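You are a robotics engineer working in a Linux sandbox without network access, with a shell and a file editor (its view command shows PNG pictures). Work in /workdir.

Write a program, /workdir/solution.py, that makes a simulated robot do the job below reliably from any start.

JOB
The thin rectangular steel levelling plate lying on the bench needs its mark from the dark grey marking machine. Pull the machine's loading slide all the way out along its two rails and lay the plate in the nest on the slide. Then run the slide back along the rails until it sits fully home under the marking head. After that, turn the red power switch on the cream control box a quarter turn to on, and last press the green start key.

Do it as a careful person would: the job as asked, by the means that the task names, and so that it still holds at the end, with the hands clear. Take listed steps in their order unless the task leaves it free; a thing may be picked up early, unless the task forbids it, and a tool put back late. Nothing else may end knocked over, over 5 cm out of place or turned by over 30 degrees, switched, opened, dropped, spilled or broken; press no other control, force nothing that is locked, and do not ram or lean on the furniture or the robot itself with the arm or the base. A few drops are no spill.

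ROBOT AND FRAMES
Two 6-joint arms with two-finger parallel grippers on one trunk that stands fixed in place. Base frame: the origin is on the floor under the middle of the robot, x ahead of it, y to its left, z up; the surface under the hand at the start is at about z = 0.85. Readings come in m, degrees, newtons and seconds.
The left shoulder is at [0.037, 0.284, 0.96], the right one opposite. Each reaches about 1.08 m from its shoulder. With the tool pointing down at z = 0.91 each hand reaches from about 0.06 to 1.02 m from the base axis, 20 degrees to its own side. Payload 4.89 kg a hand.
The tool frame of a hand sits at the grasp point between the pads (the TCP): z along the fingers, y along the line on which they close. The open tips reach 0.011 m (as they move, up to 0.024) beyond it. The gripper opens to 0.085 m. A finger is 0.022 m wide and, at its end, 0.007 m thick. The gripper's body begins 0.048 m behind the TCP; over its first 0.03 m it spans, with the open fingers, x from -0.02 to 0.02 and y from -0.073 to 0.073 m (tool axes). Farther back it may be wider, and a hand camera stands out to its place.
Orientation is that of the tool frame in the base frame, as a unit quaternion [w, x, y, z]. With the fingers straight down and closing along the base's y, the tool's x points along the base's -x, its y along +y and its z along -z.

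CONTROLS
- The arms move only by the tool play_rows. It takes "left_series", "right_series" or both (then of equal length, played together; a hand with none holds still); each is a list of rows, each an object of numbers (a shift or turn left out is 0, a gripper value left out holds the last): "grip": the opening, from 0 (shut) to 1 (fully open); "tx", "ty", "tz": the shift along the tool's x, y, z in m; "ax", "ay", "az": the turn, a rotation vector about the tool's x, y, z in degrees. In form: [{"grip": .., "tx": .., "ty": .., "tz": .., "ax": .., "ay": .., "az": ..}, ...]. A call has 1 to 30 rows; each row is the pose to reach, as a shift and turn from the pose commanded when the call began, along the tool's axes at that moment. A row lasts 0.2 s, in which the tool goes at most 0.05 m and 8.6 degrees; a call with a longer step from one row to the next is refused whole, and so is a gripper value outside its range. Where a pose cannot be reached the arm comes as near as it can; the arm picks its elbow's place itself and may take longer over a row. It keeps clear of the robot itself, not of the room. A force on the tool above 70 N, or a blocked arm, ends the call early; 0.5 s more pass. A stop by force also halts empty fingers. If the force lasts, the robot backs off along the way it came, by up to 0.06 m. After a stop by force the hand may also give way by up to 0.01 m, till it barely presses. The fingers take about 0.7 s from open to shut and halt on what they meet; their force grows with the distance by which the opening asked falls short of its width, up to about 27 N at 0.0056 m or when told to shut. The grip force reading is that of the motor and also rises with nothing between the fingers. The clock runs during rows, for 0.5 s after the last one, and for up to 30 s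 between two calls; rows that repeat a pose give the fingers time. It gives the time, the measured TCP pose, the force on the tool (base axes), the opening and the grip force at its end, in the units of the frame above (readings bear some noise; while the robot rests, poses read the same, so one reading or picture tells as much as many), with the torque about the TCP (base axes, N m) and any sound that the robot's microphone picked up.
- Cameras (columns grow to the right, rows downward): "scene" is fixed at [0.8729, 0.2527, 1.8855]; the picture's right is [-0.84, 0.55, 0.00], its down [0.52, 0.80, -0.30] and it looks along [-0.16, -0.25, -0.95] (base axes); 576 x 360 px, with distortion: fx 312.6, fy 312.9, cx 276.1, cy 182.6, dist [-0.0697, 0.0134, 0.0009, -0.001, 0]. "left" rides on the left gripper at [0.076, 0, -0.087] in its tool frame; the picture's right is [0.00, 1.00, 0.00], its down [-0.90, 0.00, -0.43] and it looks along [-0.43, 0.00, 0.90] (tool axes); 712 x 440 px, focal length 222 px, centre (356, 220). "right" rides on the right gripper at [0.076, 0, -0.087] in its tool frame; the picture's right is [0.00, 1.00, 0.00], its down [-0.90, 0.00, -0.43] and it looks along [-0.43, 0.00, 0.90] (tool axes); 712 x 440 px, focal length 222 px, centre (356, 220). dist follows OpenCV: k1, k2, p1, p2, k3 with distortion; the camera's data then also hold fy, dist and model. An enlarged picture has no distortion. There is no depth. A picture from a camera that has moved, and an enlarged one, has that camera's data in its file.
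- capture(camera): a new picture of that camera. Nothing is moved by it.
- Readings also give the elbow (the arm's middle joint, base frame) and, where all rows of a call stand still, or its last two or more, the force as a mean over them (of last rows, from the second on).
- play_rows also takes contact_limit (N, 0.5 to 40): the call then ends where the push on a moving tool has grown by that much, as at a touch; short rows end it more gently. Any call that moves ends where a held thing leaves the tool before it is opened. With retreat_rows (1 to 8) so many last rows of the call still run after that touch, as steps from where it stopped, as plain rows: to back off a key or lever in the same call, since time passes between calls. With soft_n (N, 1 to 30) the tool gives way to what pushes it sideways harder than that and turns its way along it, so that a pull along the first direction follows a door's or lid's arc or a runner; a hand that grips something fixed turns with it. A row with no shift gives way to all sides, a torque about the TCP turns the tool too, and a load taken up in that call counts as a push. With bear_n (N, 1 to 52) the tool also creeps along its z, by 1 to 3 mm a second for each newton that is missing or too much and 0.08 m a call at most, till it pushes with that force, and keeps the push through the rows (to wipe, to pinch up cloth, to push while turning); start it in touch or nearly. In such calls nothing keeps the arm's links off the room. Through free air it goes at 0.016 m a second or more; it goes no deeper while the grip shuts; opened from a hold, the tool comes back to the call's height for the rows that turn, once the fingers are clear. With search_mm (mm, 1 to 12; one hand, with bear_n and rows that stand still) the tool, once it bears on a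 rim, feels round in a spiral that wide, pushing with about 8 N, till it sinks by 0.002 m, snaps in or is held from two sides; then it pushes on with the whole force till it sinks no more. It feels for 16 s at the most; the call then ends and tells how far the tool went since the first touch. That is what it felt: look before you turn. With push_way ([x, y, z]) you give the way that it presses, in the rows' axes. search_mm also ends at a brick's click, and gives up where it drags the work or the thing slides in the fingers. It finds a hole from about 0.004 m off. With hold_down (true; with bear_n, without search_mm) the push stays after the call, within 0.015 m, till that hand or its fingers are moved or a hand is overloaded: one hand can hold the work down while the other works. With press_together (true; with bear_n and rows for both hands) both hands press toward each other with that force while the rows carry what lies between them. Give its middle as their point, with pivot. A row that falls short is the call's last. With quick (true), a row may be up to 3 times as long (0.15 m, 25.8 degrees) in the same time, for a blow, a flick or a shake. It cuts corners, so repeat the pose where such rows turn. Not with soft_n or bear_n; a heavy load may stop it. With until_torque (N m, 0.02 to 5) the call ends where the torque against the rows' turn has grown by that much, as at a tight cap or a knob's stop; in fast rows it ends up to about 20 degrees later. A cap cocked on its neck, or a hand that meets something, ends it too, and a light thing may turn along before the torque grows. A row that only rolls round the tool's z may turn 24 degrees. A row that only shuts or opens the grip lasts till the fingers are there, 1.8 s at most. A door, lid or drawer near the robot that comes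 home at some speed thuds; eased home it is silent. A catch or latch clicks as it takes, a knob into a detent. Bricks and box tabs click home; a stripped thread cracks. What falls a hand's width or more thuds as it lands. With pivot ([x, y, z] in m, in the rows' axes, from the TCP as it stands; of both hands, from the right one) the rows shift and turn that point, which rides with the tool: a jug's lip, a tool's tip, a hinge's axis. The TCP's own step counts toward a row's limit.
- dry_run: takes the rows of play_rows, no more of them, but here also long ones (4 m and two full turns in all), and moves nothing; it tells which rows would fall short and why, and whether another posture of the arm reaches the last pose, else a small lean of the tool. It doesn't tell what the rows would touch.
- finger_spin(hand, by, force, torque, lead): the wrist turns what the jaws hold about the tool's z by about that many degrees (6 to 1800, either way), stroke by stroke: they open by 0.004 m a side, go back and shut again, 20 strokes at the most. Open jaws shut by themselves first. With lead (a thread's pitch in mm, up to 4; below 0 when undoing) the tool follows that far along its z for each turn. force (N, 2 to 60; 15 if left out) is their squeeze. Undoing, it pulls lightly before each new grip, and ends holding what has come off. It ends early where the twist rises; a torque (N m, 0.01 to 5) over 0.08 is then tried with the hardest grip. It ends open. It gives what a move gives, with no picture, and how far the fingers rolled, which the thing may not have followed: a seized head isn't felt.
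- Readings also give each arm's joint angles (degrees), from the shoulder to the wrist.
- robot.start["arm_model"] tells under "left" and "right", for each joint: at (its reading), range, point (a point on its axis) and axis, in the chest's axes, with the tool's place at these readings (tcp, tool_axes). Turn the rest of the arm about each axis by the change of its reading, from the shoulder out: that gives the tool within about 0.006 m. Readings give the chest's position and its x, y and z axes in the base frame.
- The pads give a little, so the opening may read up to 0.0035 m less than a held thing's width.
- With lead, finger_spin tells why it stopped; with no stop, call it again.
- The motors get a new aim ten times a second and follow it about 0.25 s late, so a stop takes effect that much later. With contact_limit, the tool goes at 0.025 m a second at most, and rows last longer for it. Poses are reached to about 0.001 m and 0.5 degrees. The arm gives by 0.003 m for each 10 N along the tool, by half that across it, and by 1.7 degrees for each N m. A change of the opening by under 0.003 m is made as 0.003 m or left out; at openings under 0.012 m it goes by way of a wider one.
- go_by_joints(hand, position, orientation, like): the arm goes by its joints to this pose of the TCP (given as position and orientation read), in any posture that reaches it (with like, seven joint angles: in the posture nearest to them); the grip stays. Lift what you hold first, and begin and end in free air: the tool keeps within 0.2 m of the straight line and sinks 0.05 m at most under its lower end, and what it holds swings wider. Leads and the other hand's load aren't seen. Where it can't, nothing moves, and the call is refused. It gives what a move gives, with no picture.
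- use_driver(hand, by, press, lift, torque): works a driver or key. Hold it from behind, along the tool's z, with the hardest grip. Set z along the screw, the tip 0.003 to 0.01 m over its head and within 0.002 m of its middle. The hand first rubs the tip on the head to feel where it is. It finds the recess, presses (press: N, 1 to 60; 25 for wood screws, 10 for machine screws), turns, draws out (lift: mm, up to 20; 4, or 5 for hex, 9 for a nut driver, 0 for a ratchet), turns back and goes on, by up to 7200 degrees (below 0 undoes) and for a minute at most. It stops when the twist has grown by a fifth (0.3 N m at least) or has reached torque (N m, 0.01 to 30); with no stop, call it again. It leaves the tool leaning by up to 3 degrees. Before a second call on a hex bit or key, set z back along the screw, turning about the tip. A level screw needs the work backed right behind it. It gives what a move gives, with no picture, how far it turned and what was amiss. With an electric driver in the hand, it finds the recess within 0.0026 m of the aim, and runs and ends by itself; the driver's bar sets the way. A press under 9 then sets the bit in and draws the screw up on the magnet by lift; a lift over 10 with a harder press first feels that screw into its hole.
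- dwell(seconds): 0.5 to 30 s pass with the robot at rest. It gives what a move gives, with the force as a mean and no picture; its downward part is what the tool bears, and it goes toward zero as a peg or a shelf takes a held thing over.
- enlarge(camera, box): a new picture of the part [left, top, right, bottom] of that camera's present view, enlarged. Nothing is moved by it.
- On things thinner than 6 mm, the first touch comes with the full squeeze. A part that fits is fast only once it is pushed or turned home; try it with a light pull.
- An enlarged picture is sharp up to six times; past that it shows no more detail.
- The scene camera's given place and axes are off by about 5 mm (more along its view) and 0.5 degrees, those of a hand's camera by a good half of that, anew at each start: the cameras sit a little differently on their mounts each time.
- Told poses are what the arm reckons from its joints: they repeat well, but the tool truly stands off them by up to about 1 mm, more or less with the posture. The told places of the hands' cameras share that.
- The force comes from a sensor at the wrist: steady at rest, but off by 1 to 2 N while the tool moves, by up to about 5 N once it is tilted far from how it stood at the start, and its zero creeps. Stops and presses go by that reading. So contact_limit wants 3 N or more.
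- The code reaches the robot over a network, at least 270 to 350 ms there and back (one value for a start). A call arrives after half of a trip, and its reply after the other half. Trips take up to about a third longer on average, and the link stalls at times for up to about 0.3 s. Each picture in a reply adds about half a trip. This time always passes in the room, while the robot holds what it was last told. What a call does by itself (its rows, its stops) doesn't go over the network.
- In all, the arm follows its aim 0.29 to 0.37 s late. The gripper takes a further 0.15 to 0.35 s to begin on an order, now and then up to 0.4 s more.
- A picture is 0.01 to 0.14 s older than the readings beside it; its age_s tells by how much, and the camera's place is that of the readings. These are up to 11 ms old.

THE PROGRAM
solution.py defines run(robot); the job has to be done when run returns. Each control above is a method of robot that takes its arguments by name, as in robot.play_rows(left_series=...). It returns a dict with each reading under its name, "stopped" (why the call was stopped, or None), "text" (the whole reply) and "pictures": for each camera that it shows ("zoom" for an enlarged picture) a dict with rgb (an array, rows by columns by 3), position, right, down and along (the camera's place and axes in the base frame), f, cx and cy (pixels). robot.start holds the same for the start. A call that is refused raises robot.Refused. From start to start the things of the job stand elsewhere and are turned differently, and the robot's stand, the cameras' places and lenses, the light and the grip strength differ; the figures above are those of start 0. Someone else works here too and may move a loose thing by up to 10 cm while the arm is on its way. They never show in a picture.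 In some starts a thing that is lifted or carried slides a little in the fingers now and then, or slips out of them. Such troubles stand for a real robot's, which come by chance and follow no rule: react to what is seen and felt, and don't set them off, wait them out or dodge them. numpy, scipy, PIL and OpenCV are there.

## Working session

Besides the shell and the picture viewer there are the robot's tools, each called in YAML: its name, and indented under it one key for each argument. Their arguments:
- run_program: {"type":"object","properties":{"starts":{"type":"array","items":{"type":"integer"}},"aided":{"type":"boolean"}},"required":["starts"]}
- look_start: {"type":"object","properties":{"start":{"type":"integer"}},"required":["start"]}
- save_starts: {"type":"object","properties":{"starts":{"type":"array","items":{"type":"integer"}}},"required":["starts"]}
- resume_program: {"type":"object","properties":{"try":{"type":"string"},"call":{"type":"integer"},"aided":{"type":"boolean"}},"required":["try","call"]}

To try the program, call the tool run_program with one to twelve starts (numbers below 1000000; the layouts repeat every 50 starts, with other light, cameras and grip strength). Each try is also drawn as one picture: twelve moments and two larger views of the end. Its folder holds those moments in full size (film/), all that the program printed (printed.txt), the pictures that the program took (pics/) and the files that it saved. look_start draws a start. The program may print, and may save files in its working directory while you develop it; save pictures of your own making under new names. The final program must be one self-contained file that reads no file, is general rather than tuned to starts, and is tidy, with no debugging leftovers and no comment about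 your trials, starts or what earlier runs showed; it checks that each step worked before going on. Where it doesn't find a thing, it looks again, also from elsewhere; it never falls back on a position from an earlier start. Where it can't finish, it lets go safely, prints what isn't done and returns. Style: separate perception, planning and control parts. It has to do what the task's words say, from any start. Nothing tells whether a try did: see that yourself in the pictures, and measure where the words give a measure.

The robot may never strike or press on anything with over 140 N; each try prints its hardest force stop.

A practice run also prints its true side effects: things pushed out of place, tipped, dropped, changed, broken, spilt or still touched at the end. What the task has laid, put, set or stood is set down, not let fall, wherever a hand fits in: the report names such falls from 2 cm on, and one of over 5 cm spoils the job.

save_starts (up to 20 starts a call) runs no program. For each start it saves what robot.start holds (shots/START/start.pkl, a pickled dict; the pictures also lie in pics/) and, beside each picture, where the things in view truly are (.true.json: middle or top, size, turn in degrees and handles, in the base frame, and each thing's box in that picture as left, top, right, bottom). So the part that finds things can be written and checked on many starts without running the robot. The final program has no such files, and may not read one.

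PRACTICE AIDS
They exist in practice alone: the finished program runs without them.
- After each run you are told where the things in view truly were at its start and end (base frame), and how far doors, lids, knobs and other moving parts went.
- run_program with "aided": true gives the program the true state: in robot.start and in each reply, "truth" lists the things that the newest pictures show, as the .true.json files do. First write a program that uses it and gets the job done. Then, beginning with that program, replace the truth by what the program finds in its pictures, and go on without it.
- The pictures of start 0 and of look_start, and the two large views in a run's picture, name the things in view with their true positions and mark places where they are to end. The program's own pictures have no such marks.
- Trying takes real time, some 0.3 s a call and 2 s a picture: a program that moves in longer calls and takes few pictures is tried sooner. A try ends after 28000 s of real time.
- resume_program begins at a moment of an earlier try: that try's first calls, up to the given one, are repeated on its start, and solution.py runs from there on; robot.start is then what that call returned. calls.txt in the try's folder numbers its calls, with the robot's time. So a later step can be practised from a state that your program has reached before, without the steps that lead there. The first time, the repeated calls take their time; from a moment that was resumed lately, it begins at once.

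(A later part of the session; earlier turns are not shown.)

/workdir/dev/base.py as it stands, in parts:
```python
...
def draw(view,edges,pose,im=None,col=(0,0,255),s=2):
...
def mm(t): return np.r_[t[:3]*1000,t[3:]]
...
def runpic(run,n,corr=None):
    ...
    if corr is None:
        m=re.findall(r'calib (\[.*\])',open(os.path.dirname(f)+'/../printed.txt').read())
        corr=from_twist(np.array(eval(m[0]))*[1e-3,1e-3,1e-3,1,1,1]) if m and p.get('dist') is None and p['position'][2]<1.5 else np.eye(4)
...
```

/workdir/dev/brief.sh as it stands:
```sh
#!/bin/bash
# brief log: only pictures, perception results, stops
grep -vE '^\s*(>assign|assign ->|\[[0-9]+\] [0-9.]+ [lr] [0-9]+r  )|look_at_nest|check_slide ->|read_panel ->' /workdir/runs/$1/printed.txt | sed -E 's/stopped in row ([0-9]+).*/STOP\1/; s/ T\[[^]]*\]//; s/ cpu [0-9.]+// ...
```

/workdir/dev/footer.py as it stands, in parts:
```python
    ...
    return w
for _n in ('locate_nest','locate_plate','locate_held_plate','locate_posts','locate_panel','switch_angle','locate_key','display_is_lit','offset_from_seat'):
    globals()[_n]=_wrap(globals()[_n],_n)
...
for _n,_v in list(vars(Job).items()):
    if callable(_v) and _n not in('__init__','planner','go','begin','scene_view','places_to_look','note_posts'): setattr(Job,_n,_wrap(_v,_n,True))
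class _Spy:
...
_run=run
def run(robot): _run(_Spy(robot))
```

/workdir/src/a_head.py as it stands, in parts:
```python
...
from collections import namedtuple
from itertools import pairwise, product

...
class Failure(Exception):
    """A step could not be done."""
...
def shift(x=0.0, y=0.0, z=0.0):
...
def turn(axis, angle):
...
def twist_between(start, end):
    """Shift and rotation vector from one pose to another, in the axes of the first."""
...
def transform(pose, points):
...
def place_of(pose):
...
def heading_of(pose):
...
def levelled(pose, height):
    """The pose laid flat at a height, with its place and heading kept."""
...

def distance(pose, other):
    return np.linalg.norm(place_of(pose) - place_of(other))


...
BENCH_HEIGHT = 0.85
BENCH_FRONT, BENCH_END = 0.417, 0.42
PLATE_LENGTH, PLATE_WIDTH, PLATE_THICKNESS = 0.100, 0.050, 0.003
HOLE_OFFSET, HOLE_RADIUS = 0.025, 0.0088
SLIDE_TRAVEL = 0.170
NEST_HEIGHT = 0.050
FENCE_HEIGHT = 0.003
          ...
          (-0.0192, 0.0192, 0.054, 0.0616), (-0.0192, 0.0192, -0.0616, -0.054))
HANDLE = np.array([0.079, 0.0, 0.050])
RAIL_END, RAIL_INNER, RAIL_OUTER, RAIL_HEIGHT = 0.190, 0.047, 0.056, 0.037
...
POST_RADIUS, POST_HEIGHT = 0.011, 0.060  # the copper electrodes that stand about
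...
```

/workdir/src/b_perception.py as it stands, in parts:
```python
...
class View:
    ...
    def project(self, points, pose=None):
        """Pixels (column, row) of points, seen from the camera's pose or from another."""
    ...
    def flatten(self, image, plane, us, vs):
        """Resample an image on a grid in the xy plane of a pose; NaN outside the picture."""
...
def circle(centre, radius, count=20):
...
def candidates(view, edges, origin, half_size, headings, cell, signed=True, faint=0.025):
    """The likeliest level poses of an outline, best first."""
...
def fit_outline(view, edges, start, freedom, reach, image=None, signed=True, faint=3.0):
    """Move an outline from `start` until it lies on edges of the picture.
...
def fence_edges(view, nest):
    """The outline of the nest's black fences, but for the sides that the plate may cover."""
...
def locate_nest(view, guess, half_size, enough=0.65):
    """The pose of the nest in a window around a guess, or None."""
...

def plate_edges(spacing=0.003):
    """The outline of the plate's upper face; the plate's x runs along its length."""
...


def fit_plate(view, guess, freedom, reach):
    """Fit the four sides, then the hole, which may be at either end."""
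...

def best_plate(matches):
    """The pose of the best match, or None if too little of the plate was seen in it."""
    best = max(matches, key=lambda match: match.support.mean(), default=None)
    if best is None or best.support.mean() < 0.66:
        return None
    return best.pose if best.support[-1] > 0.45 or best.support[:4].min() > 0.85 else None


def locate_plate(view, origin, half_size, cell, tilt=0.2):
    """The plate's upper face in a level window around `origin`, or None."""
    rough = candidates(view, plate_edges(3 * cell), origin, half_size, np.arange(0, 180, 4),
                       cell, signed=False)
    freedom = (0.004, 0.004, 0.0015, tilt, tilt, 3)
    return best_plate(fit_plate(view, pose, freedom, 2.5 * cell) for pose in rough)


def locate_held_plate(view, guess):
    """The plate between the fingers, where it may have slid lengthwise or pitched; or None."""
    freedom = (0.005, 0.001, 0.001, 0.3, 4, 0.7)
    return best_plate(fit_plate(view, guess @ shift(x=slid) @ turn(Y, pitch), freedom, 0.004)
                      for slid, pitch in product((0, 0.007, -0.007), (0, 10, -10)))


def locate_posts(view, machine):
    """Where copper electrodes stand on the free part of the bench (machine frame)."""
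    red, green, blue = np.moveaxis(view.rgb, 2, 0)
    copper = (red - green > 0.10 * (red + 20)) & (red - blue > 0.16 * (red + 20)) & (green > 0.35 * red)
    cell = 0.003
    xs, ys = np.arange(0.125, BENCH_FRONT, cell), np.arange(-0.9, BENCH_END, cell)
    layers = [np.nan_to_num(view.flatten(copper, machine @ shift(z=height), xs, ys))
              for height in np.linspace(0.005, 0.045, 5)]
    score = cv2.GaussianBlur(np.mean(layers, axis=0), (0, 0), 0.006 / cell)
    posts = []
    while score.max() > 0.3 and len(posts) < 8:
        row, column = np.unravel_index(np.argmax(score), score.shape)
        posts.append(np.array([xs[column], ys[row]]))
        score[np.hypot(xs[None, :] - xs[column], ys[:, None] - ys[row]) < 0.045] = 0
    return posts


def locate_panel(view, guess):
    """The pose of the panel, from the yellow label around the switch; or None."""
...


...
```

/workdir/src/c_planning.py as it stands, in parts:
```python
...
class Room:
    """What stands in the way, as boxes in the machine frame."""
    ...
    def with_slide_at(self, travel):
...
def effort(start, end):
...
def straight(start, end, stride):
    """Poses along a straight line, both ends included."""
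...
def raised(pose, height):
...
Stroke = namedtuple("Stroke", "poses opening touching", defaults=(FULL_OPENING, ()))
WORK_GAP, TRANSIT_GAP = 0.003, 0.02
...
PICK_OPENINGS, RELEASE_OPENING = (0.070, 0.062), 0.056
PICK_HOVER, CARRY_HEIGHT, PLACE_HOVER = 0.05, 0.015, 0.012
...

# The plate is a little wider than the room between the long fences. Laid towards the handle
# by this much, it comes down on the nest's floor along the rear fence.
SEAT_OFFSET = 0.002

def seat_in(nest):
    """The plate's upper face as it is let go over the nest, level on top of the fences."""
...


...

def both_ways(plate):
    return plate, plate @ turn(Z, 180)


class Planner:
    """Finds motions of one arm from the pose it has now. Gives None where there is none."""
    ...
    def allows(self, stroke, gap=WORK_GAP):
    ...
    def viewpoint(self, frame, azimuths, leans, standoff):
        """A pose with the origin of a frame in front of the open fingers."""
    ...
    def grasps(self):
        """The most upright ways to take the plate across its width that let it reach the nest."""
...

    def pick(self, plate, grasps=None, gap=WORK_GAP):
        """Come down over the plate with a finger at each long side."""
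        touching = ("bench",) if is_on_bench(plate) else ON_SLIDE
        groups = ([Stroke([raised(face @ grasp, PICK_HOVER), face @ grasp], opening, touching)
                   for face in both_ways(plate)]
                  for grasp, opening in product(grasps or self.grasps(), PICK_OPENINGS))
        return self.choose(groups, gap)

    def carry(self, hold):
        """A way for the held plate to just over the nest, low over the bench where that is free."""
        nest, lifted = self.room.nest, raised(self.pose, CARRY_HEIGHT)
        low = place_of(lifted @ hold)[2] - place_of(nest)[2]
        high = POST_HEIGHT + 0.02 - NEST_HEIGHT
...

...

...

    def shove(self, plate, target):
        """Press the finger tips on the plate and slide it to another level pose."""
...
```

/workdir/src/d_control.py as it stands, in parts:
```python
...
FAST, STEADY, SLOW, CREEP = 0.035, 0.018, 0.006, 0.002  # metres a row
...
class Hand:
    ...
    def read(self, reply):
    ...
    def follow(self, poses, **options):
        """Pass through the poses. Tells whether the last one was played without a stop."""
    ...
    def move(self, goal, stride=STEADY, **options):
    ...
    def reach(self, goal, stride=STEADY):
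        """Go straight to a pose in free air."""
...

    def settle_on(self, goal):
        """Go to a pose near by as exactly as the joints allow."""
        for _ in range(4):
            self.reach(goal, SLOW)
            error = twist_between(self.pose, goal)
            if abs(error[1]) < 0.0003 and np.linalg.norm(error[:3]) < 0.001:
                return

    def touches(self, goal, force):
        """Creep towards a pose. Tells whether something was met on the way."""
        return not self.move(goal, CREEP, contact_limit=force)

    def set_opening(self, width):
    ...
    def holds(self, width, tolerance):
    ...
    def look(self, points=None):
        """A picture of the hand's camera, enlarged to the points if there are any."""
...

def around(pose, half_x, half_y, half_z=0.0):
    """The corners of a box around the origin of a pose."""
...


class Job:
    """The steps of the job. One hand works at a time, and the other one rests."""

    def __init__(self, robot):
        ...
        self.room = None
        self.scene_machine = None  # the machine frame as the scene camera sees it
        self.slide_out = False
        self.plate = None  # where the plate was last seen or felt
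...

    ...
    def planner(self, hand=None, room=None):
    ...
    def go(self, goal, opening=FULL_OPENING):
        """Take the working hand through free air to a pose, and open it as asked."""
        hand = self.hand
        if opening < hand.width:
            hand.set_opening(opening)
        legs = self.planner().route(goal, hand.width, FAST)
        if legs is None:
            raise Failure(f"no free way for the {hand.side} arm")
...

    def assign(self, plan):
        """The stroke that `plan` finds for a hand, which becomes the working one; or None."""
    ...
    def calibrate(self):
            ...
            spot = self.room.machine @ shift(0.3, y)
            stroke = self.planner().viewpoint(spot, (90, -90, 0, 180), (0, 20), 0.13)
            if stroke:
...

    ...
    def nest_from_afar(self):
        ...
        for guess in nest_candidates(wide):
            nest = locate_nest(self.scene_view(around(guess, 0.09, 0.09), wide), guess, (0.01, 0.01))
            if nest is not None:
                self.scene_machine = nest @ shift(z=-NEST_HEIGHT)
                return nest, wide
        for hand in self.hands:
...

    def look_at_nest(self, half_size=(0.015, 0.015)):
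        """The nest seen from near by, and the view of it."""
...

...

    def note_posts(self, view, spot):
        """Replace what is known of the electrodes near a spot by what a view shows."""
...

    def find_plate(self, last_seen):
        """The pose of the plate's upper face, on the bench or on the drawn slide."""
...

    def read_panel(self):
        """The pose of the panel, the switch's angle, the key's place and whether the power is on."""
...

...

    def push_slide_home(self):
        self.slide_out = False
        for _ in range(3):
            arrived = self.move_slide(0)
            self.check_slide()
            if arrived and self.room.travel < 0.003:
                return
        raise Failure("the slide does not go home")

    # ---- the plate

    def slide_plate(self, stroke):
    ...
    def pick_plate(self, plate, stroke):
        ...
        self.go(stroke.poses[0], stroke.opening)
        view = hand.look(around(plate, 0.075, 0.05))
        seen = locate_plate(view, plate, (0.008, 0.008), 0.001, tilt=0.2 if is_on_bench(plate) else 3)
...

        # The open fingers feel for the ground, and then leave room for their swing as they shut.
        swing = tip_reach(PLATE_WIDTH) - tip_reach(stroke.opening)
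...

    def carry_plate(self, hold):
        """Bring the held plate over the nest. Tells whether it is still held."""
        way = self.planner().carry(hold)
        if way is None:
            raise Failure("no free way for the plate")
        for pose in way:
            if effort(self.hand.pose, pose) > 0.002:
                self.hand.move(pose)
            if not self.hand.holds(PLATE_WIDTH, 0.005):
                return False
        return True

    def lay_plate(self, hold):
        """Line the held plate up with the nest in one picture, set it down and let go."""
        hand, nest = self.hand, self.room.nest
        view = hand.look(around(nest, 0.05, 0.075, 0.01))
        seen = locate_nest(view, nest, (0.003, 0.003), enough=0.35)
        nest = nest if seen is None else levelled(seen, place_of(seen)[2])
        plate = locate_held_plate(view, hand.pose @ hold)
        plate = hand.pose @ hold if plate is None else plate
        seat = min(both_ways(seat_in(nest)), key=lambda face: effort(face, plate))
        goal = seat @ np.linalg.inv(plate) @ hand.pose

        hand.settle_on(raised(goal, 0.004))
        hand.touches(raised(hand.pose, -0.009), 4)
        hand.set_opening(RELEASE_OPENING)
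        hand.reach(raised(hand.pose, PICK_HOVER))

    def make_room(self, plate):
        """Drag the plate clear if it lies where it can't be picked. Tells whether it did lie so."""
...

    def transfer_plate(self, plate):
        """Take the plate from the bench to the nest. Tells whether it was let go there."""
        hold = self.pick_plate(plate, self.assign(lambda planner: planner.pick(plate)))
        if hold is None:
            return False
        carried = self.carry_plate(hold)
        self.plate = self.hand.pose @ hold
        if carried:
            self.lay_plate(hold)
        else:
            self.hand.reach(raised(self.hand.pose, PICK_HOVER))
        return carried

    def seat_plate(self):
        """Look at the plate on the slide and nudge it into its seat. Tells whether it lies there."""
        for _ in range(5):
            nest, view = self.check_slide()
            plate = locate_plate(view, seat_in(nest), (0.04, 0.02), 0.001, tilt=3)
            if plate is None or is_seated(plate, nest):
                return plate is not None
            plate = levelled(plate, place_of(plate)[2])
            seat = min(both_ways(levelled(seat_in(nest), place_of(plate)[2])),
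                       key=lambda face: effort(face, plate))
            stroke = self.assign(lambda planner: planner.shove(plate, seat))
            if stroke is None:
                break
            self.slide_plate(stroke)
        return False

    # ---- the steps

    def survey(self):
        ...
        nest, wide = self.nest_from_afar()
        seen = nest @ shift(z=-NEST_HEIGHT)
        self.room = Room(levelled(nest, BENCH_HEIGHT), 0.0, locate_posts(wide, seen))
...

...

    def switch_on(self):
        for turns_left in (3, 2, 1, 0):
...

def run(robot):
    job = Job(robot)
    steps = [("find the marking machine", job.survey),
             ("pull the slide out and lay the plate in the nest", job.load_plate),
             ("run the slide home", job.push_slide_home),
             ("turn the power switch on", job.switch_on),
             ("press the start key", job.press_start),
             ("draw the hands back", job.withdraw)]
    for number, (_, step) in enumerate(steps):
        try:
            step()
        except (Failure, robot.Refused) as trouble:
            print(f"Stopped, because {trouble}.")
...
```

```bash
cd /workdir; cat > dev/ed.py <<'E'
P='/workdir/src/b_perception.py'; C='/workdir/src/d_control.py'; L='/workdir/src/c_planning.py'; H='/workdir/src/a_head.py'; F='/workdir/dev/footer.py'
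def sub(f,a,b):
    s=open(f).read(); assert s.count(a)==1,(f,a,s.count(a)); open(f,'w').write(s.replace(a,b))
def cut(f,a,b,new):
    s=open(f).read(); assert s.count(a)==1,(a,s.count(a)); i=s.index(a); j=s.index(b,i+1); open(f,'w').write(s[:i]+new+s[j:])
E
cd dev; python3 - <<'E'
from ed import *
cut(P,"def best_plate(matches):","def locate_panel(",'''def best_plate(matches):
    """The pose of the best match that has the hole, or None if too little was seen of it."""
    best = max((match for match in matches if match.support[-1] > 0.55),
               key=lambda match: match.support.mean(), default=None)
    return best.pose if best and best.support.mean() > 0.72 else None


def locate_plate(view, origin, half_size, cell):
    """The upper face of the plate, lying flat in a level window around `origin`; or None."""
    rough = candidates(view, plate_edges(3 * cell), origin, half_size, np.arange(0, 180, 4),
                       cell, signed=False)
    return best_plate(fit_plate(view, pose, LYING_FLAT, 2.5 * cell) for pose in rough)


def confirm_plate(view, expected):
    """The plate where it is expected to lie flat, even if a part is hidden; or None."""
    match = fit_outline(view, plate_edges(0.002), expected, LYING_FLAT, 0.004, signed=False)
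    return match.pose if match.support.mean() > 0.65 else None


def locate_plate_on_slide(view, nest):
    """The plate on the slide, level or with one long side up on a fence; or None."""
    origin = nest @ shift(z=PLATE_THICKNESS + FENCE_HEIGHT / 2)
    rough = candidates(view, plate_edges(), origin, (0.04, 0.075), np.arange(0, 180, 3),
                       0.001, signed=False)
    slope = np.degrees(FENCE_HEIGHT / PLATE_WIDTH)
    return best_plate(fit_plate(view, pose @ turn(X, roll), (0.003, 0.003, 0.0015, 2, 2, 2), 0.002)
                      for pose, roll in product(rough, (0, slope, -slope)))


def locate_held_plate(view, guess):
    """The plate between the fingers, where it may have slid lengthwise or pitched; or None."""
    freedom = (0.005, 0.001, 0.001, 0.3, 4, 0.7)
    return best_plate(fit_plate(view, guess @ shift(x=slid) @ turn(Y, pitch), freedom, 0.004)
                      for slid, pitch in product((0, 0.007, -0.007), (0, 10, -10)))


def locate_posts(view, machine):
    """Where copper electrodes stand on the bench (machine frame)."""
    red, green, blue = np.moveaxis(view.rgb, 2, 0)
    copper = np.uint8((red - green > 0.10 * (red + 20)) & (red - blue > 0.16 * (red + 20))
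                      & (green > 0.35 * red) & (green - blue < 1.2 * (red - green) + 10))
    cell = 0.003
    xs, ys = np.arange(0.06, BENCH_FRONT - POST_RADIUS, cell), np.arange(-0.7, BENCH_END, cell)
    free_bench = (xs[None, :] > 0.13) | (ys[:, None] < -0.15)
    posts = []
    while len(posts) < 8:
        layers = [np.nan_to_num(view.flatten(copper, machine @ shift(z=height), xs, ys))
                  for height in np.linspace(0.005, 0.045, 5)]
        score = cv2.GaussianBlur(np.mean(layers, axis=0), (0, 0), 0.006 / cell) * free_bench
        row, column = np.unravel_index(np.argmax(score), score.shape)
        if score[row, column] < 0.3:
            break
        posts.append(np.array([xs[column], ys[row]]))
        middle = machine @ shift(*posts[-1], POST_HEIGHT / 2)
        outline = view.project(around(middle, 1.5 * POST_RADIUS, 1.5 * POST_RADIUS, 0.6 * POST_HEIGHT))
        cv2.fillConvexPoly(copper, cv2.convexHull(np.int32(outline)), 0)
    return posts


''')
sub(P,'''def plate_edges(spacing=0.003):''','''LYING_FLAT = (0.004, 0.004, 0.0015, 0.2, 0.2, 3)


def plate_edges(spacing=0.003):''')
s=open(C).read(); i=s.index("def around("); j=s.index("class Job:"); ar=s[i:j]; open(C,'w').write(s[:i]+s[j:])
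sub(H,"def distance(pose, other):",ar+"def distance(pose, other):")

# planning
cut(L,"def seat_in(nest):","def both_ways(",'''def seat_in(nest, side=1):
    """The plate's upper face as it is let go over the nest, level on top of the fences."""
    return nest @ shift(side * SEAT_OFFSET, 0, FENCE_HEIGHT + PLATE_THICKNESS) @ turn(Z, 90)


def is_seated(plate, nest, slack=0.0):
    across, along, _ = np.abs(transform(np.linalg.inv(nest), place_of(plate)))
    turned = abs((heading_of(plate) - heading_of(nest)) % 180 - 90)
    return 0.0011 - slack < across < 0.004 + slack and along < 0.0032 + slack and turned < 2


def nearest_seat(plate, nest):
    """The seat that the plate can slide to: at the front fence only if it has dropped in there."""
    across = transform(np.linalg.inv(nest), place_of(plate))[0]
    seat = levelled(seat_in(nest, -1 if across < -0.001 else 1), place_of(plate)[2])
    return min(both_ways(seat), key=lambda face: effort(face, plate))


def is_on_bench(plate):
    return place_of(plate)[2] < BENCH_HEIGHT + NEST_HEIGHT / 2


''')
cut(L,"    def pick(self, plate","    def carry(",'''    def pick(self, plate, grasps=None, gap=WORK_GAP):
        """Come down over the plate with a finger at each long side, so that it can be carried."""
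        for grasp, opening in product(grasps or self.grasps(), PICK_OPENINGS):
            strokes = [Stroke([raised(face @ grasp, PICK_HOVER), face @ grasp], opening, ("bench",))
                       for face in both_ways(plate)]
            for stroke in sorted(strokes, key=self.joint_travel):
                holder = Planner(self.arm, self.room, stroke.poses[1])
                if self.allows(stroke, gap) and holder.carry(np.linalg.inv(grasp)):
                    return stroke
        return None

''')

# control
cut(C,"    def settle_on(self, goal):","    def touches(",'''    def settle_on(self, goal):
        """Go to a pose near by as exactly as the joints allow. Tells whether nothing came between."""
        for _ in range(4):
            if not self.move(goal, SLOW):
                return False
            error = twist_between(self.pose, goal)
            if abs(error[1]) < 0.0003 and np.linalg.norm(error[:3]) < 0.001:
                break
        return True

''')
sub(C,"        self.scene_machine = None  # the machine frame as the scene camera sees it\n","")
sub(C,"(90, -90, 0, 180), (0, 20), 0.13)","(90, -90), (0, 20), 0.13)")
sub(C,'''            nest = locate_nest(self.scene_view(around(guess, 0.09, 0.09), wide), guess, (0.01, 0.01))
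            if nest is not None:
                self.scene_machine = nest @ shift(z=-NEST_HEIGHT)
''','''            near = self.scene_view(around(guess, 0.09, 0.09), wide)
            nest = locate_nest(near, guess, (0.01, 0.01), enough=0.5)
            if nest is not None:
''')
cut(C,"    def look_at_nest(","    def note_posts(",'''    def nest_views(self, margin):
        """Views of the nest from near by, one side after the other."""
        if self.room.travel < SLIDE_TRAVEL / 2:
            sides, leans, standoff = ((0,), (20,), (-20,)), (40, 50), 0.18
        else:
            sides, leans, standoff = ((90, -90), (0,), (45, -45)), (0, 15, 30), 0.08
        nest = self.room.nest
        for azimuths in sides:
            if stroke := self.assign(lambda planner: planner.viewpoint(nest, azimuths, leans, standoff)):
                self.go(stroke.poses[0])
                yield self.hand.look(around(nest, 0.04 + margin, 0.07 + margin))
                yield self.hand.look()

    def find_nest(self, margin):
        """The nest near where it should be, or else anywhere along the rails; and the view of it."""
        half_size = (margin, margin)
        for view in self.nest_views(margin):
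            nest = locate_nest(view, self.room.nest, half_size)
            if nest is not None:
                return nest, view
            half_size = (SLIDE_TRAVEL, margin)
        raise Failure("the nest is not to be seen")

    def refine_nest(self, view):
        """The nest as a view shows it, while the slide stands still and the plate may hide a part."""
        nest = locate_nest(view, self.room.nest, (0.003, 0.003), enough=0.35)
        return self.room.nest if nest is None else levelled(nest, place_of(nest)[2])

    def check_slide(self):
        """Look where the slide stands."""
        nest, view = self.find_nest(0.015)
        travel = transform(np.linalg.inv(self.room.machine), place_of(nest))[0]
        self.room = self.room.with_slide_at(travel)
        return nest, view

    def plate_from_afar(self, view):
        bench = self.room.machine @ shift(0.25, -0.15, PLATE_THICKNESS)
        return locate_plate(view, bench, (0.2, 0.56), 0.0025)

    def places_to_look(self):
        """Where the plate was, then where the scene camera sees it, then all along the bench."""
        if self.plate is not None:
            yield self.plate
            self.go(self.hand.rest)
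            self.plate = self.plate_from_afar(self.scene_view())
        if self.plate is not None:
            yield self.plate
        for x, y in product((0.3, 0.2), (-0.15, -0.42, 0.1, 0.3)):
            yield self.room.machine @ shift(x, y)

''')
cut(C,"    def find_plate(","    def read_panel(",'''    def find_plate(self):
        """The pose of the plate's upper face on the bench, or None."""
        for spot in self.places_to_look():
            spot = shift(*place_of(spot)[:2], BENCH_HEIGHT + PLATE_THICKNESS)
            stroke = self.assign(lambda planner: planner.viewpoint(spot, range(0, 360, 30),
                                                                   (0, 15, 30, 45), 0.18))
            if stroke is None:
                continue
            self.go(stroke.poses[0])
            view = self.hand.look()
            self.note_posts(view, spot)
            plate = locate_plate(view, spot, (0.2, 0.2), 0.0015)
            if plate is not None:
                self.plate = levelled(plate, place_of(spot)[2])
                return self.plate
        return None

    def find_plate_on_slide(self):
        """The pose of the plate on the drawn slide, or None; and the nest in the same picture."""
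        for view in islice(self.nest_views(0.015), 4):
            nest = self.refine_nest(view)
            plate = locate_plate_on_slide(view, nest)
            if plate is not None:
                return levelled(plate, place_of(plate)[2]), nest
        return None, self.room.nest

''')
sub(H,"import pairwise, product","import islice, pairwise, product")
cut(C,"    def push_slide_home(self):","    # ---- the plate",'''    def push_slide_home(self):
        """Gives the nest under the head and the view of it."""
        self.slide_out = False
        for _ in range(3):
            arrived = self.move_slide(0)
            nest, view = self.check_slide()
            if arrived and self.room.travel < 0.003:
                return nest, view
        raise Failure("the slide does not go home")

''')
cut(C,"        view = hand.look(around(plate, 0.075, 0.05))","        # The open fingers feel",'''        seen = confirm_plate(hand.look(around(plate, 0.075, 0.05)), plate)
        if seen is None:
            return None
        seen = levelled(seen, place_of(plate)[2])
        grasp = seen @ np.linalg.inv(plate) @ stroke.poses[1]
        if not self.planner().allows(stroke._replace(poses=[hand.pose, raised(grasp, 0.02), grasp]), 0):
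            return None

''')
cut(C,"    def carry_plate(self, hold):","    def make_room(",'''    def carry_plate(self, hold):
        """Bring the held plate over the nest. Tells whether it is still held."""
        hand, way = self.hand, self.planner().carry(hold)
        if way is None:
            raise Failure("no free way for the plate")
        path = np.concatenate([straight(*pair, STEADY)[1:] for pair in pairwise(way)])
        if hand.move(way[0]) and hand.follow(path):
            return hand.holds(PLATE_WIDTH, 0.005)
        self.set_down()
        return False

    def set_down(self):
        """If the plate is in the fingers, lower it on to what lies under it and let go."""
        hand = self.hand
        if hand.holds(PLATE_WIDTH, 0.004):
            hand.touches(raised(hand.pose, -0.09), 4)
            hand.set_opening(RELEASE_OPENING)

    def lay_plate(self, hold):
        """Line the held plate up with the nest in one picture, set it down and let go."""
        hand = self.hand
        view = hand.look(around(self.room.nest, 0.05, 0.075, 0.01))
        plate = locate_held_plate(view, hand.pose @ hold)
        plate = hand.pose @ hold if plate is None else plate
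        seat = min(both_ways(seat_in(self.refine_nest(view))), key=lambda face: effort(face, plate))
        hand.settle_on(raised(seat @ np.linalg.inv(plate) @ hand.pose, 0.004))
        self.set_down()

''')
cut(C,"    def transfer_plate(self, plate):","    # ---- the steps",'''    def transfer_plate(self, plate):
        """Take the plate from the bench to the nest. Tells whether it left the hand over the slide."""
        stroke = self.assign(lambda planner: planner.pick(plate))
        hold = self.pick_plate(plate, stroke) if stroke else None
        if hold is None:
            return False
        if self.carry_plate(hold):
            self.lay_plate(hold)
        self.plate = self.hand.pose @ hold
        self.hand.reach(raised(self.hand.pose, PICK_HOVER))
        return distance(self.plate, self.room.nest) < 0.11 and not is_on_bench(self.plate)

    def seat_plate(self):
        """Look at the plate on the slide and nudge it into its seat. Tells whether it lies there."""
        for nudges_left in (5, 4, 3, 2, 1, 0):
            plate, nest = self.find_plate_on_slide()
            if plate is None:
                return False
            if is_seated(plate, nest, 0 if nudges_left > 2 else 0.0012):
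                return True
            stroke = self.assign(lambda planner: planner.shove(plate, nearest_seat(plate, nest)))
            if not stroke or not nudges_left:
                raise Failure("the plate does not settle in the nest")
            self.slide_plate(stroke)
            self.check_slide()

''')
cut(C,"        seen = nest @ shift(z=-NEST_HEIGHT)","    def switch_on(",'''        self.room = Room(levelled(nest, BENCH_HEIGHT), 0.0, locate_posts(wide, nest @ shift(z=-NEST_HEIGHT)))
        self.plate = self.plate_from_afar(wide)
        nest, _ = self.find_nest(0.03)
        self.room = Room(levelled(nest, BENCH_HEIGHT), 0.0, self.room.posts)

    def load_plate(self):
        for _ in range(10):
            plate = self.find_plate()
            if plate is None:
                if not self.slide_out:
                    raise Failure("the plate is not to be seen")
                if self.seat_plate():
                    return
                self.push_slide_home()
            elif not self.make_room(plate):
                if not self.slide_out:
                    self.pull_slide_out()
                if self.transfer_plate(plate) and self.seat_plate():
                    return
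        raise Failure("the plate does not get into the nest")

    def run_in(self):
        """Run the slide home; if the plate isn't then seen in its seat, have a closer look."""
        nest, view = self.push_slide_home()
        plate = locate_plate_on_slide(view, nest)
        if plate is None or not is_seated(plate, nest, 0.002):
            self.pull_slide_out()
            if not self.seat_plate():
                self.load_plate()
            self.push_slide_home()

''')
sub(C,'job.push_slide_home),','job.run_in),')
sub(C,'''        hand = self.hand
        if hand.holds(PLATE_WIDTH, 0.004):
            hand.touches(raised(hand.pose, -0.1), 4)
        hand.set_opening(hand.width + 0.008)
''','''        hand = self.hand
        self.set_down()
        hand.set_opening(hand.width + 0.008)
''')
sub(F,"('locate_nest','locate_plate','locate_held_plate','locate_posts','locate_panel','switch_angle','locate_key','display_is_lit','offset_from_seat')","('locate_nest','locate_plate','confirm_plate','locate_plate_on_slide','locate_held_plate','locate_posts','locate_panel','switch_angle','locate_key','display_is_lit','is_seated')")
sub(F,"'places_to_look','note_posts')","'places_to_look','note_posts','nest_views','assign','refine_nest','find_nest','plate_from_afar','nest_from_afar')")
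sub(F,"def run(robot): _run(_Spy(robot))",'''def run(robot):
    import io,contextlib
    buf=io.StringIO()
    try:
        with contextlib.redirect_stdout(buf): _run(_Spy(robot))
    finally:
        t=buf.getvalue(); open('trace.txt','w').write(t)
        print(' '.join(l.strip().split()[0][1:] for l in t.split('\\n') if l.strip().startswith('>') and l.strip().split()[0][1:] in ('slide_plate','pull_slide_out','pick_plate','carry_plate','lay_plate','seat_plate','push_slide_home','find_plate','read_panel','calibrate')))
        print('\\n'.join(l for l in t.split('\\n') if l.startswith(('Stopped','Not done','The '))))''')
E
sed -i 's#printed.txt#trace.txt#' brief.sh; sed -i "s#open(os.path.dirname(f)+'/../printed.txt')#open(d+'/trace.txt' if os.path.exists(d+'/trace.txt') else d+'/printed.txt')#" base.py
cat > p10.py <<'E'
from base import *
rng=np.random.default_rng(0)
# every picture in which the plate lies on the slide and the nest was located
for d in sorted(glob.glob('/workdir/runs/01[01]*')):
    T=open(d+'/printed.txt').read().split('\n'); r=os.path.basename(d); cnt=0
    for i,l in enumerate(T):
        m=re.search(r'\[(\d+)\] enlarge (left|right) TRUE plate (\[.*\]) yaw (\S+) tilt (\S+) slide (\S+)',l)
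        if not m or abs(eval(m[3])[2]-0.903)>0.003: continue
        k=re.search(r'locate_nest -> .* W\[(.*)\] h(\S+)',T[i+1])
        if not k: continue
        cnt+=1
        if cnt>2 and float(m[6])>0.1: continue
        nest=shift(*np.array(k[1].split(),float)/1000)@turn(Z,float(k[2])); v=runpic(r,int(m[1])); out=[]
        bp=best_plate; sup=[]
        def best_plate(ms):
            ms=list(ms); sup.append(max(ms,key=lambda m:m.support.mean()).support); return bp(ms)
        t=time.process_time()
        for j in range(3):
            n=nest@shift(*rng.uniform(-1,1,3)*.0007); p=locate_plate_on_slide(v,n)
            out.append(None if p is None else mm(twist_between(nest@turn(Z,90),min(both_ways(p),key=lambda f:effort(f,nest@turn(Z,90))))).round(1))
        best_plate=bp
        print(r,m[1],m[6],*out,sup[0],round((time.process_time()-t)/3,1))
E
python3 p10.py
```

```text
Traceback (most recent call last):
  File "/workdir/dev/p10.py", line 22, in <module>
    print(r,m[1],m[6],*out,sup[0],round((time.process_time()-t)/3,1))
                           ~~~^^^
IndexError: list index out of range
```

```bash
cd /workdir/dev; python3 - <<'E'
s=open('p10.py').read()
s=s.replace("from base import *","from base import *\nimport base").replace("def best_plate(ms):","def spy(ms):").replace("        t=time.process_time()\n","        base.best_plate=spy; t=time.process_time()\n").replace("        best_plate=bp\n","")
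open('p10.py','w').write(s)
E
python3 p10.py
```

```text
010_start17 50 0.17 [ 0.6 -2.1  5.2 -3.8 -1.1  0.4] [ 0.6 -2.1  5.4 -3.8 -1.2  0.4] [ 0.7 -2.4  5.8  1.8 -0.3  0.3] [0.96 0.58 1.   1.   0.9 ] 0.6
010_start17 62 -0.0 None None None [0.98 0.72 1.   0.28 0.1 ] 0.6
011_start0 62 0.17 [ 0.6 -2.5  2.9 -2.4  0.1  0.1] [ 0.6 -2.5  2.9 -2.6  0.1  0.1] [ 0.6 -2.5  3.  -2.6  0.   0.1] [1. 1. 1. 1. 1.] 0.6
011_start0 66 0.17 [ 0.6 -2.4  3.  -3.6 -0.1  0.1] [ 0.6 -2.5  3.  -3.6 -0.1  0.1] [ 0.6 -2.5  3.  -3.6 -0.1  0.1] [1. 1. 1. 1. 1.] 0.6
011_start0 123 -0.0 None None None [1.   0.98 0.96 1.   0.2 ] 0.5
011_start1 114 0.17 [-1.1 -2.4  3.6 -2.3 -0.1 -0.1] [-1.1 -2.4  3.6 -2.3 -0.1 -0.1] [-1.1 -2.4  3.5 -2.2 -0.1 -0.1] [1.   0.96 1.   1.   0.95] 0.6
011_start1 123 0.17 [ 2.3 -2.1  3.8 -2.5 -0.2 -0.1] [ 2.3 -2.1  3.8 -2.4 -0.2 -0.1] [ 2.3 -2.1  3.8 -2.4 -0.2 -0.1] [1.   0.98 1.   1.   0.8 ] 0.6
011_start1 135 0.0 None None None [0.72 0.5  1.   1.   0.1 ] 0.6
011_start2 55 0.17 [-0.3 -2.6  3.5 -3.8  0.3 -0.4] [-0.2 -2.7  3.3 -2.3  0.2 -0.4] [-0.3 -2.6  3.5 -3.8  0.3 -0.4] [0.98 1.   1.   1.   0.85] 0.5
011_start2 67 0.0 None None None [0.94 1.   1.   0.64 0.1 ] 0.5
011_start3 86 0.17 [ 0.5 -2.5  3.6 -3.6 -0.4  0.4] [ 1.2 -2.3  6.8  2.  -1.2  0.4] [ 1.2 -2.3  6.8  2.  -1.2  0.4] [1.   0.96 1.   1.   0.95] 0.5
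011_start3 98 -0.0 None None None [1.   0.98 1.   0.84 0.1 ] 0.5
011_start6 72 0.17 [ 0.9 -3.1  3.4 -3.7  0.2 -0.2] [ 0.9 -3.1  3.4 -3.7  0.2 -0.2] [ 0.9 -3.1  3.4 -3.7  0.2 -0.2] [1.   1.   1.   1.   0.95] 0.6
011_start6 86 0.0 [ 0.6 -1.5  3.1 -3.9 -0.1 -0.4] None None [1.   0.98 0.6  0.92 0.95] 0.5
```

```bash
cd /workdir/dev; python3 - <<'E'
from ed import *
cut(P,"def locate_plate_on_slide(","def locate_held_plate(",'''def locate_plate_on_slide(view, nest):
    """The plate on the slide, or None. Likeliest, it has one long side up on a long fence."""
    origin = nest @ shift(z=PLATE_THICKNESS + FENCE_HEIGHT / 2)
    slope = np.degrees(FENCE_HEIGHT / PLATE_WIDTH)
    seated = best_plate(
        fit_plate(view, origin @ shift(side * SEAT_OFFSET, along) @ turn(Y, -side * slope) @ turn(Z, 90),
                  (0.002, 0.001, 0.0007, 0.7, 0.3, 1), 0.002)
        for side, along in product((1, -1), (0, 0.0025, -0.0025)))
    if seated is not None:
        return seated
    rough = candidates(view, plate_edges(), origin, (0.04, 0.075), np.arange(0, 180, 3),
                       0.001, signed=False)
    return best_plate(fit_plate(view, pose @ turn(X, roll), (0.003, 0.003, 0.0015, 2, 2, 2), 0.002)
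                      for pose, roll in product(rough, (0, slope, -slope)))


''')
s=open(L).read(); i=s.index("# The plate is a little wider"); j=s.index("def seat_in"); blk=s[i:j]
open(L,'w').write(s[:i].rstrip('\n')+'\n\n\n'+s[j:])
sub(H,"HANDLE = np.array","# The plate is a little wider than the room between the long fences. Laid off the middle by\n# this much, it comes down on the nest's floor along one of them and leans on the other.\nSEAT_OFFSET = 0.002\nHANDLE = np.array")
E
python3 p10.py
```

```text
010_start17 50 0.17 [ 0.3 -2.3  4.  -3.5 -0.1  0.4] [ 0.5 -2.2  4.9 -3.4 -0.2  0.3] [ 0.4 -2.3  4.4 -3.4 -0.1  0.4] [0.96 0.34 1.   1.   0.95] 0.2
010_start17 62 -0.0 None [-0.2 -2.1  5.3 -3.9 -0.   0.5] None [1.   0.74 0.08 0.92 0.25] 0.6
011_start0 62 0.17 [ 0.6 -2.5  3.1 -3.6 -0.1  0.1] [ 0.7 -2.5  3.3 -3.6 -0.2  0.1] [ 0.7 -2.5  3.4 -3.6 -0.2  0.1] [1. 1. 1. 1. 1.] 0.2
011_start0 66 0.17 [ 0.6 -2.5  3.2 -3.5 -0.2  0.1] [ 0.6 -2.5  3.1 -3.5 -0.1  0.1] [ 0.6 -2.5  3.1 -3.5 -0.1  0.1] [1. 1. 1. 1. 1.] 0.2
011_start0 123 -0.0 None None None [1.   0.78 0.88 1.   0.4 ] 0.7
011_start1 114 0.17 [-1.3 -2.3  3.9 -3.5  0.  -0.2] [-1.4 -2.3  3.9 -3.6  0.  -0.2] [-1.3 -2.4  3.7 -3.5 -0.  -0.2] [1.   0.96 1.   1.   0.95] 0.2
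011_start1 123 0.17 [ 2.2 -2.1  4.1 -3.5  0.  -0.2] [ 2.3 -2.1  3.9 -3.4 -0.1 -0.2] [ 2.3 -2.1  4.  -3.5 -0.1 -0.2] [1.   0.98 1.   1.   0.8 ] 0.2
011_start1 135 0.0 None [ 2.5 -2.   3.9 -3.8  0.  -0.3] None [1.   0.92 0.   0.88 0.7 ] 0.6
011_start2 55 0.17 [-0.2 -2.6  3.5 -3.5  0.2 -0.4] [-0.3 -2.6  3.6 -3.6  0.2 -0.4] [-0.2 -2.6  3.6 -3.6  0.2 -0.4] [0.98 1.   0.96 1.   0.85] 0.2
011_start2 67 0.0 None None None [1.   0.8  0.96 0.8  0.35] 0.7
011_start3 86 0.17 [ 0.5 -2.6  3.5 -3.4 -0.1  0.4] [ 0.6 -2.6  3.7 -3.5 -0.2  0.4] [ 0.8 -2.1  6.1 -3.2  0.   0.4] [1.   0.94 1.   1.   0.95] 0.2
011_start3 98 -0.0 [ 0.7 -1.8  3.2 -3.9 -0.1  0.4] [ 0.7 -1.8  3.3 -3.9 -0.1  0.4] None [1.   0.98 1.   0.92 0.95] 0.4
011_start6 72 0.17 [ 0.8 -3.1  3.5 -3.6  0.1 -0.2] [ 0.9 -3.1  3.4 -3.6  0.1 -0.2] [ 0.8 -3.1  3.6 -3.6  0.2 -0.2] [1.   1.   1.   1.   0.95] 0.2
011_start6 86 0.0 [ 0.6 -1.5  3.1 -3.9 -0.  -0.3] [ 0.3 -2.8  4.  -4.1 -0.  -0.3] [ 0.5 -1.9  3.4 -3.9 -0.1 -0.3] [1.   1.   0.6  0.92 0.95] 0.2
```

```bash
cd /workdir/dev; cat > p11.py <<'E'
from base import *
ims=[]
for r,n in (('011_start0',123),('011_start2',67),('011_start1',135),('010_start17',62)):
    T=open(f'/workdir/runs/{r}/printed.txt').read().split('\n'); i=[j for j,l in enumerate(T) if f'[{n}] enlarge' in l][0]
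    k=re.search(r'locate_nest -> .* W\[(.*)\] h(\S+)',T[i+1]); nest=shift(*np.array(k[1].split(),float)/1000)@turn(Z,float(k[2])); v=runpic(r,n)
    nest=locate_nest(v,nest,(.004,.004))
    al={'011_start0':-0.0018,'011_start1':0.0022}.get(r,0)
    g=nest@shift(0.0023,al,0.0045)@turn(Y,-3.5)@turn(Z,90)
    im=draw(v,plate_edges()+[circle(e*HOLE_OFFSET*X,HOLE_RADIUS) for e in(1,-1)],g); draw(v,fence_edges(v,nest),nest,im,(0,255,0))
    c=(v.project(place_of(g))*2).astype(int); ims.append(im[c[1]-170:c[1]+150,c[0]-480:c[0]+480])
cv2.imwrite('/tmp/a.png',np.vstack([np.hstack(ims[:2]),np.hstack(ims[2:])]))
E
python3 p11.py
```

```text
(no output)
```

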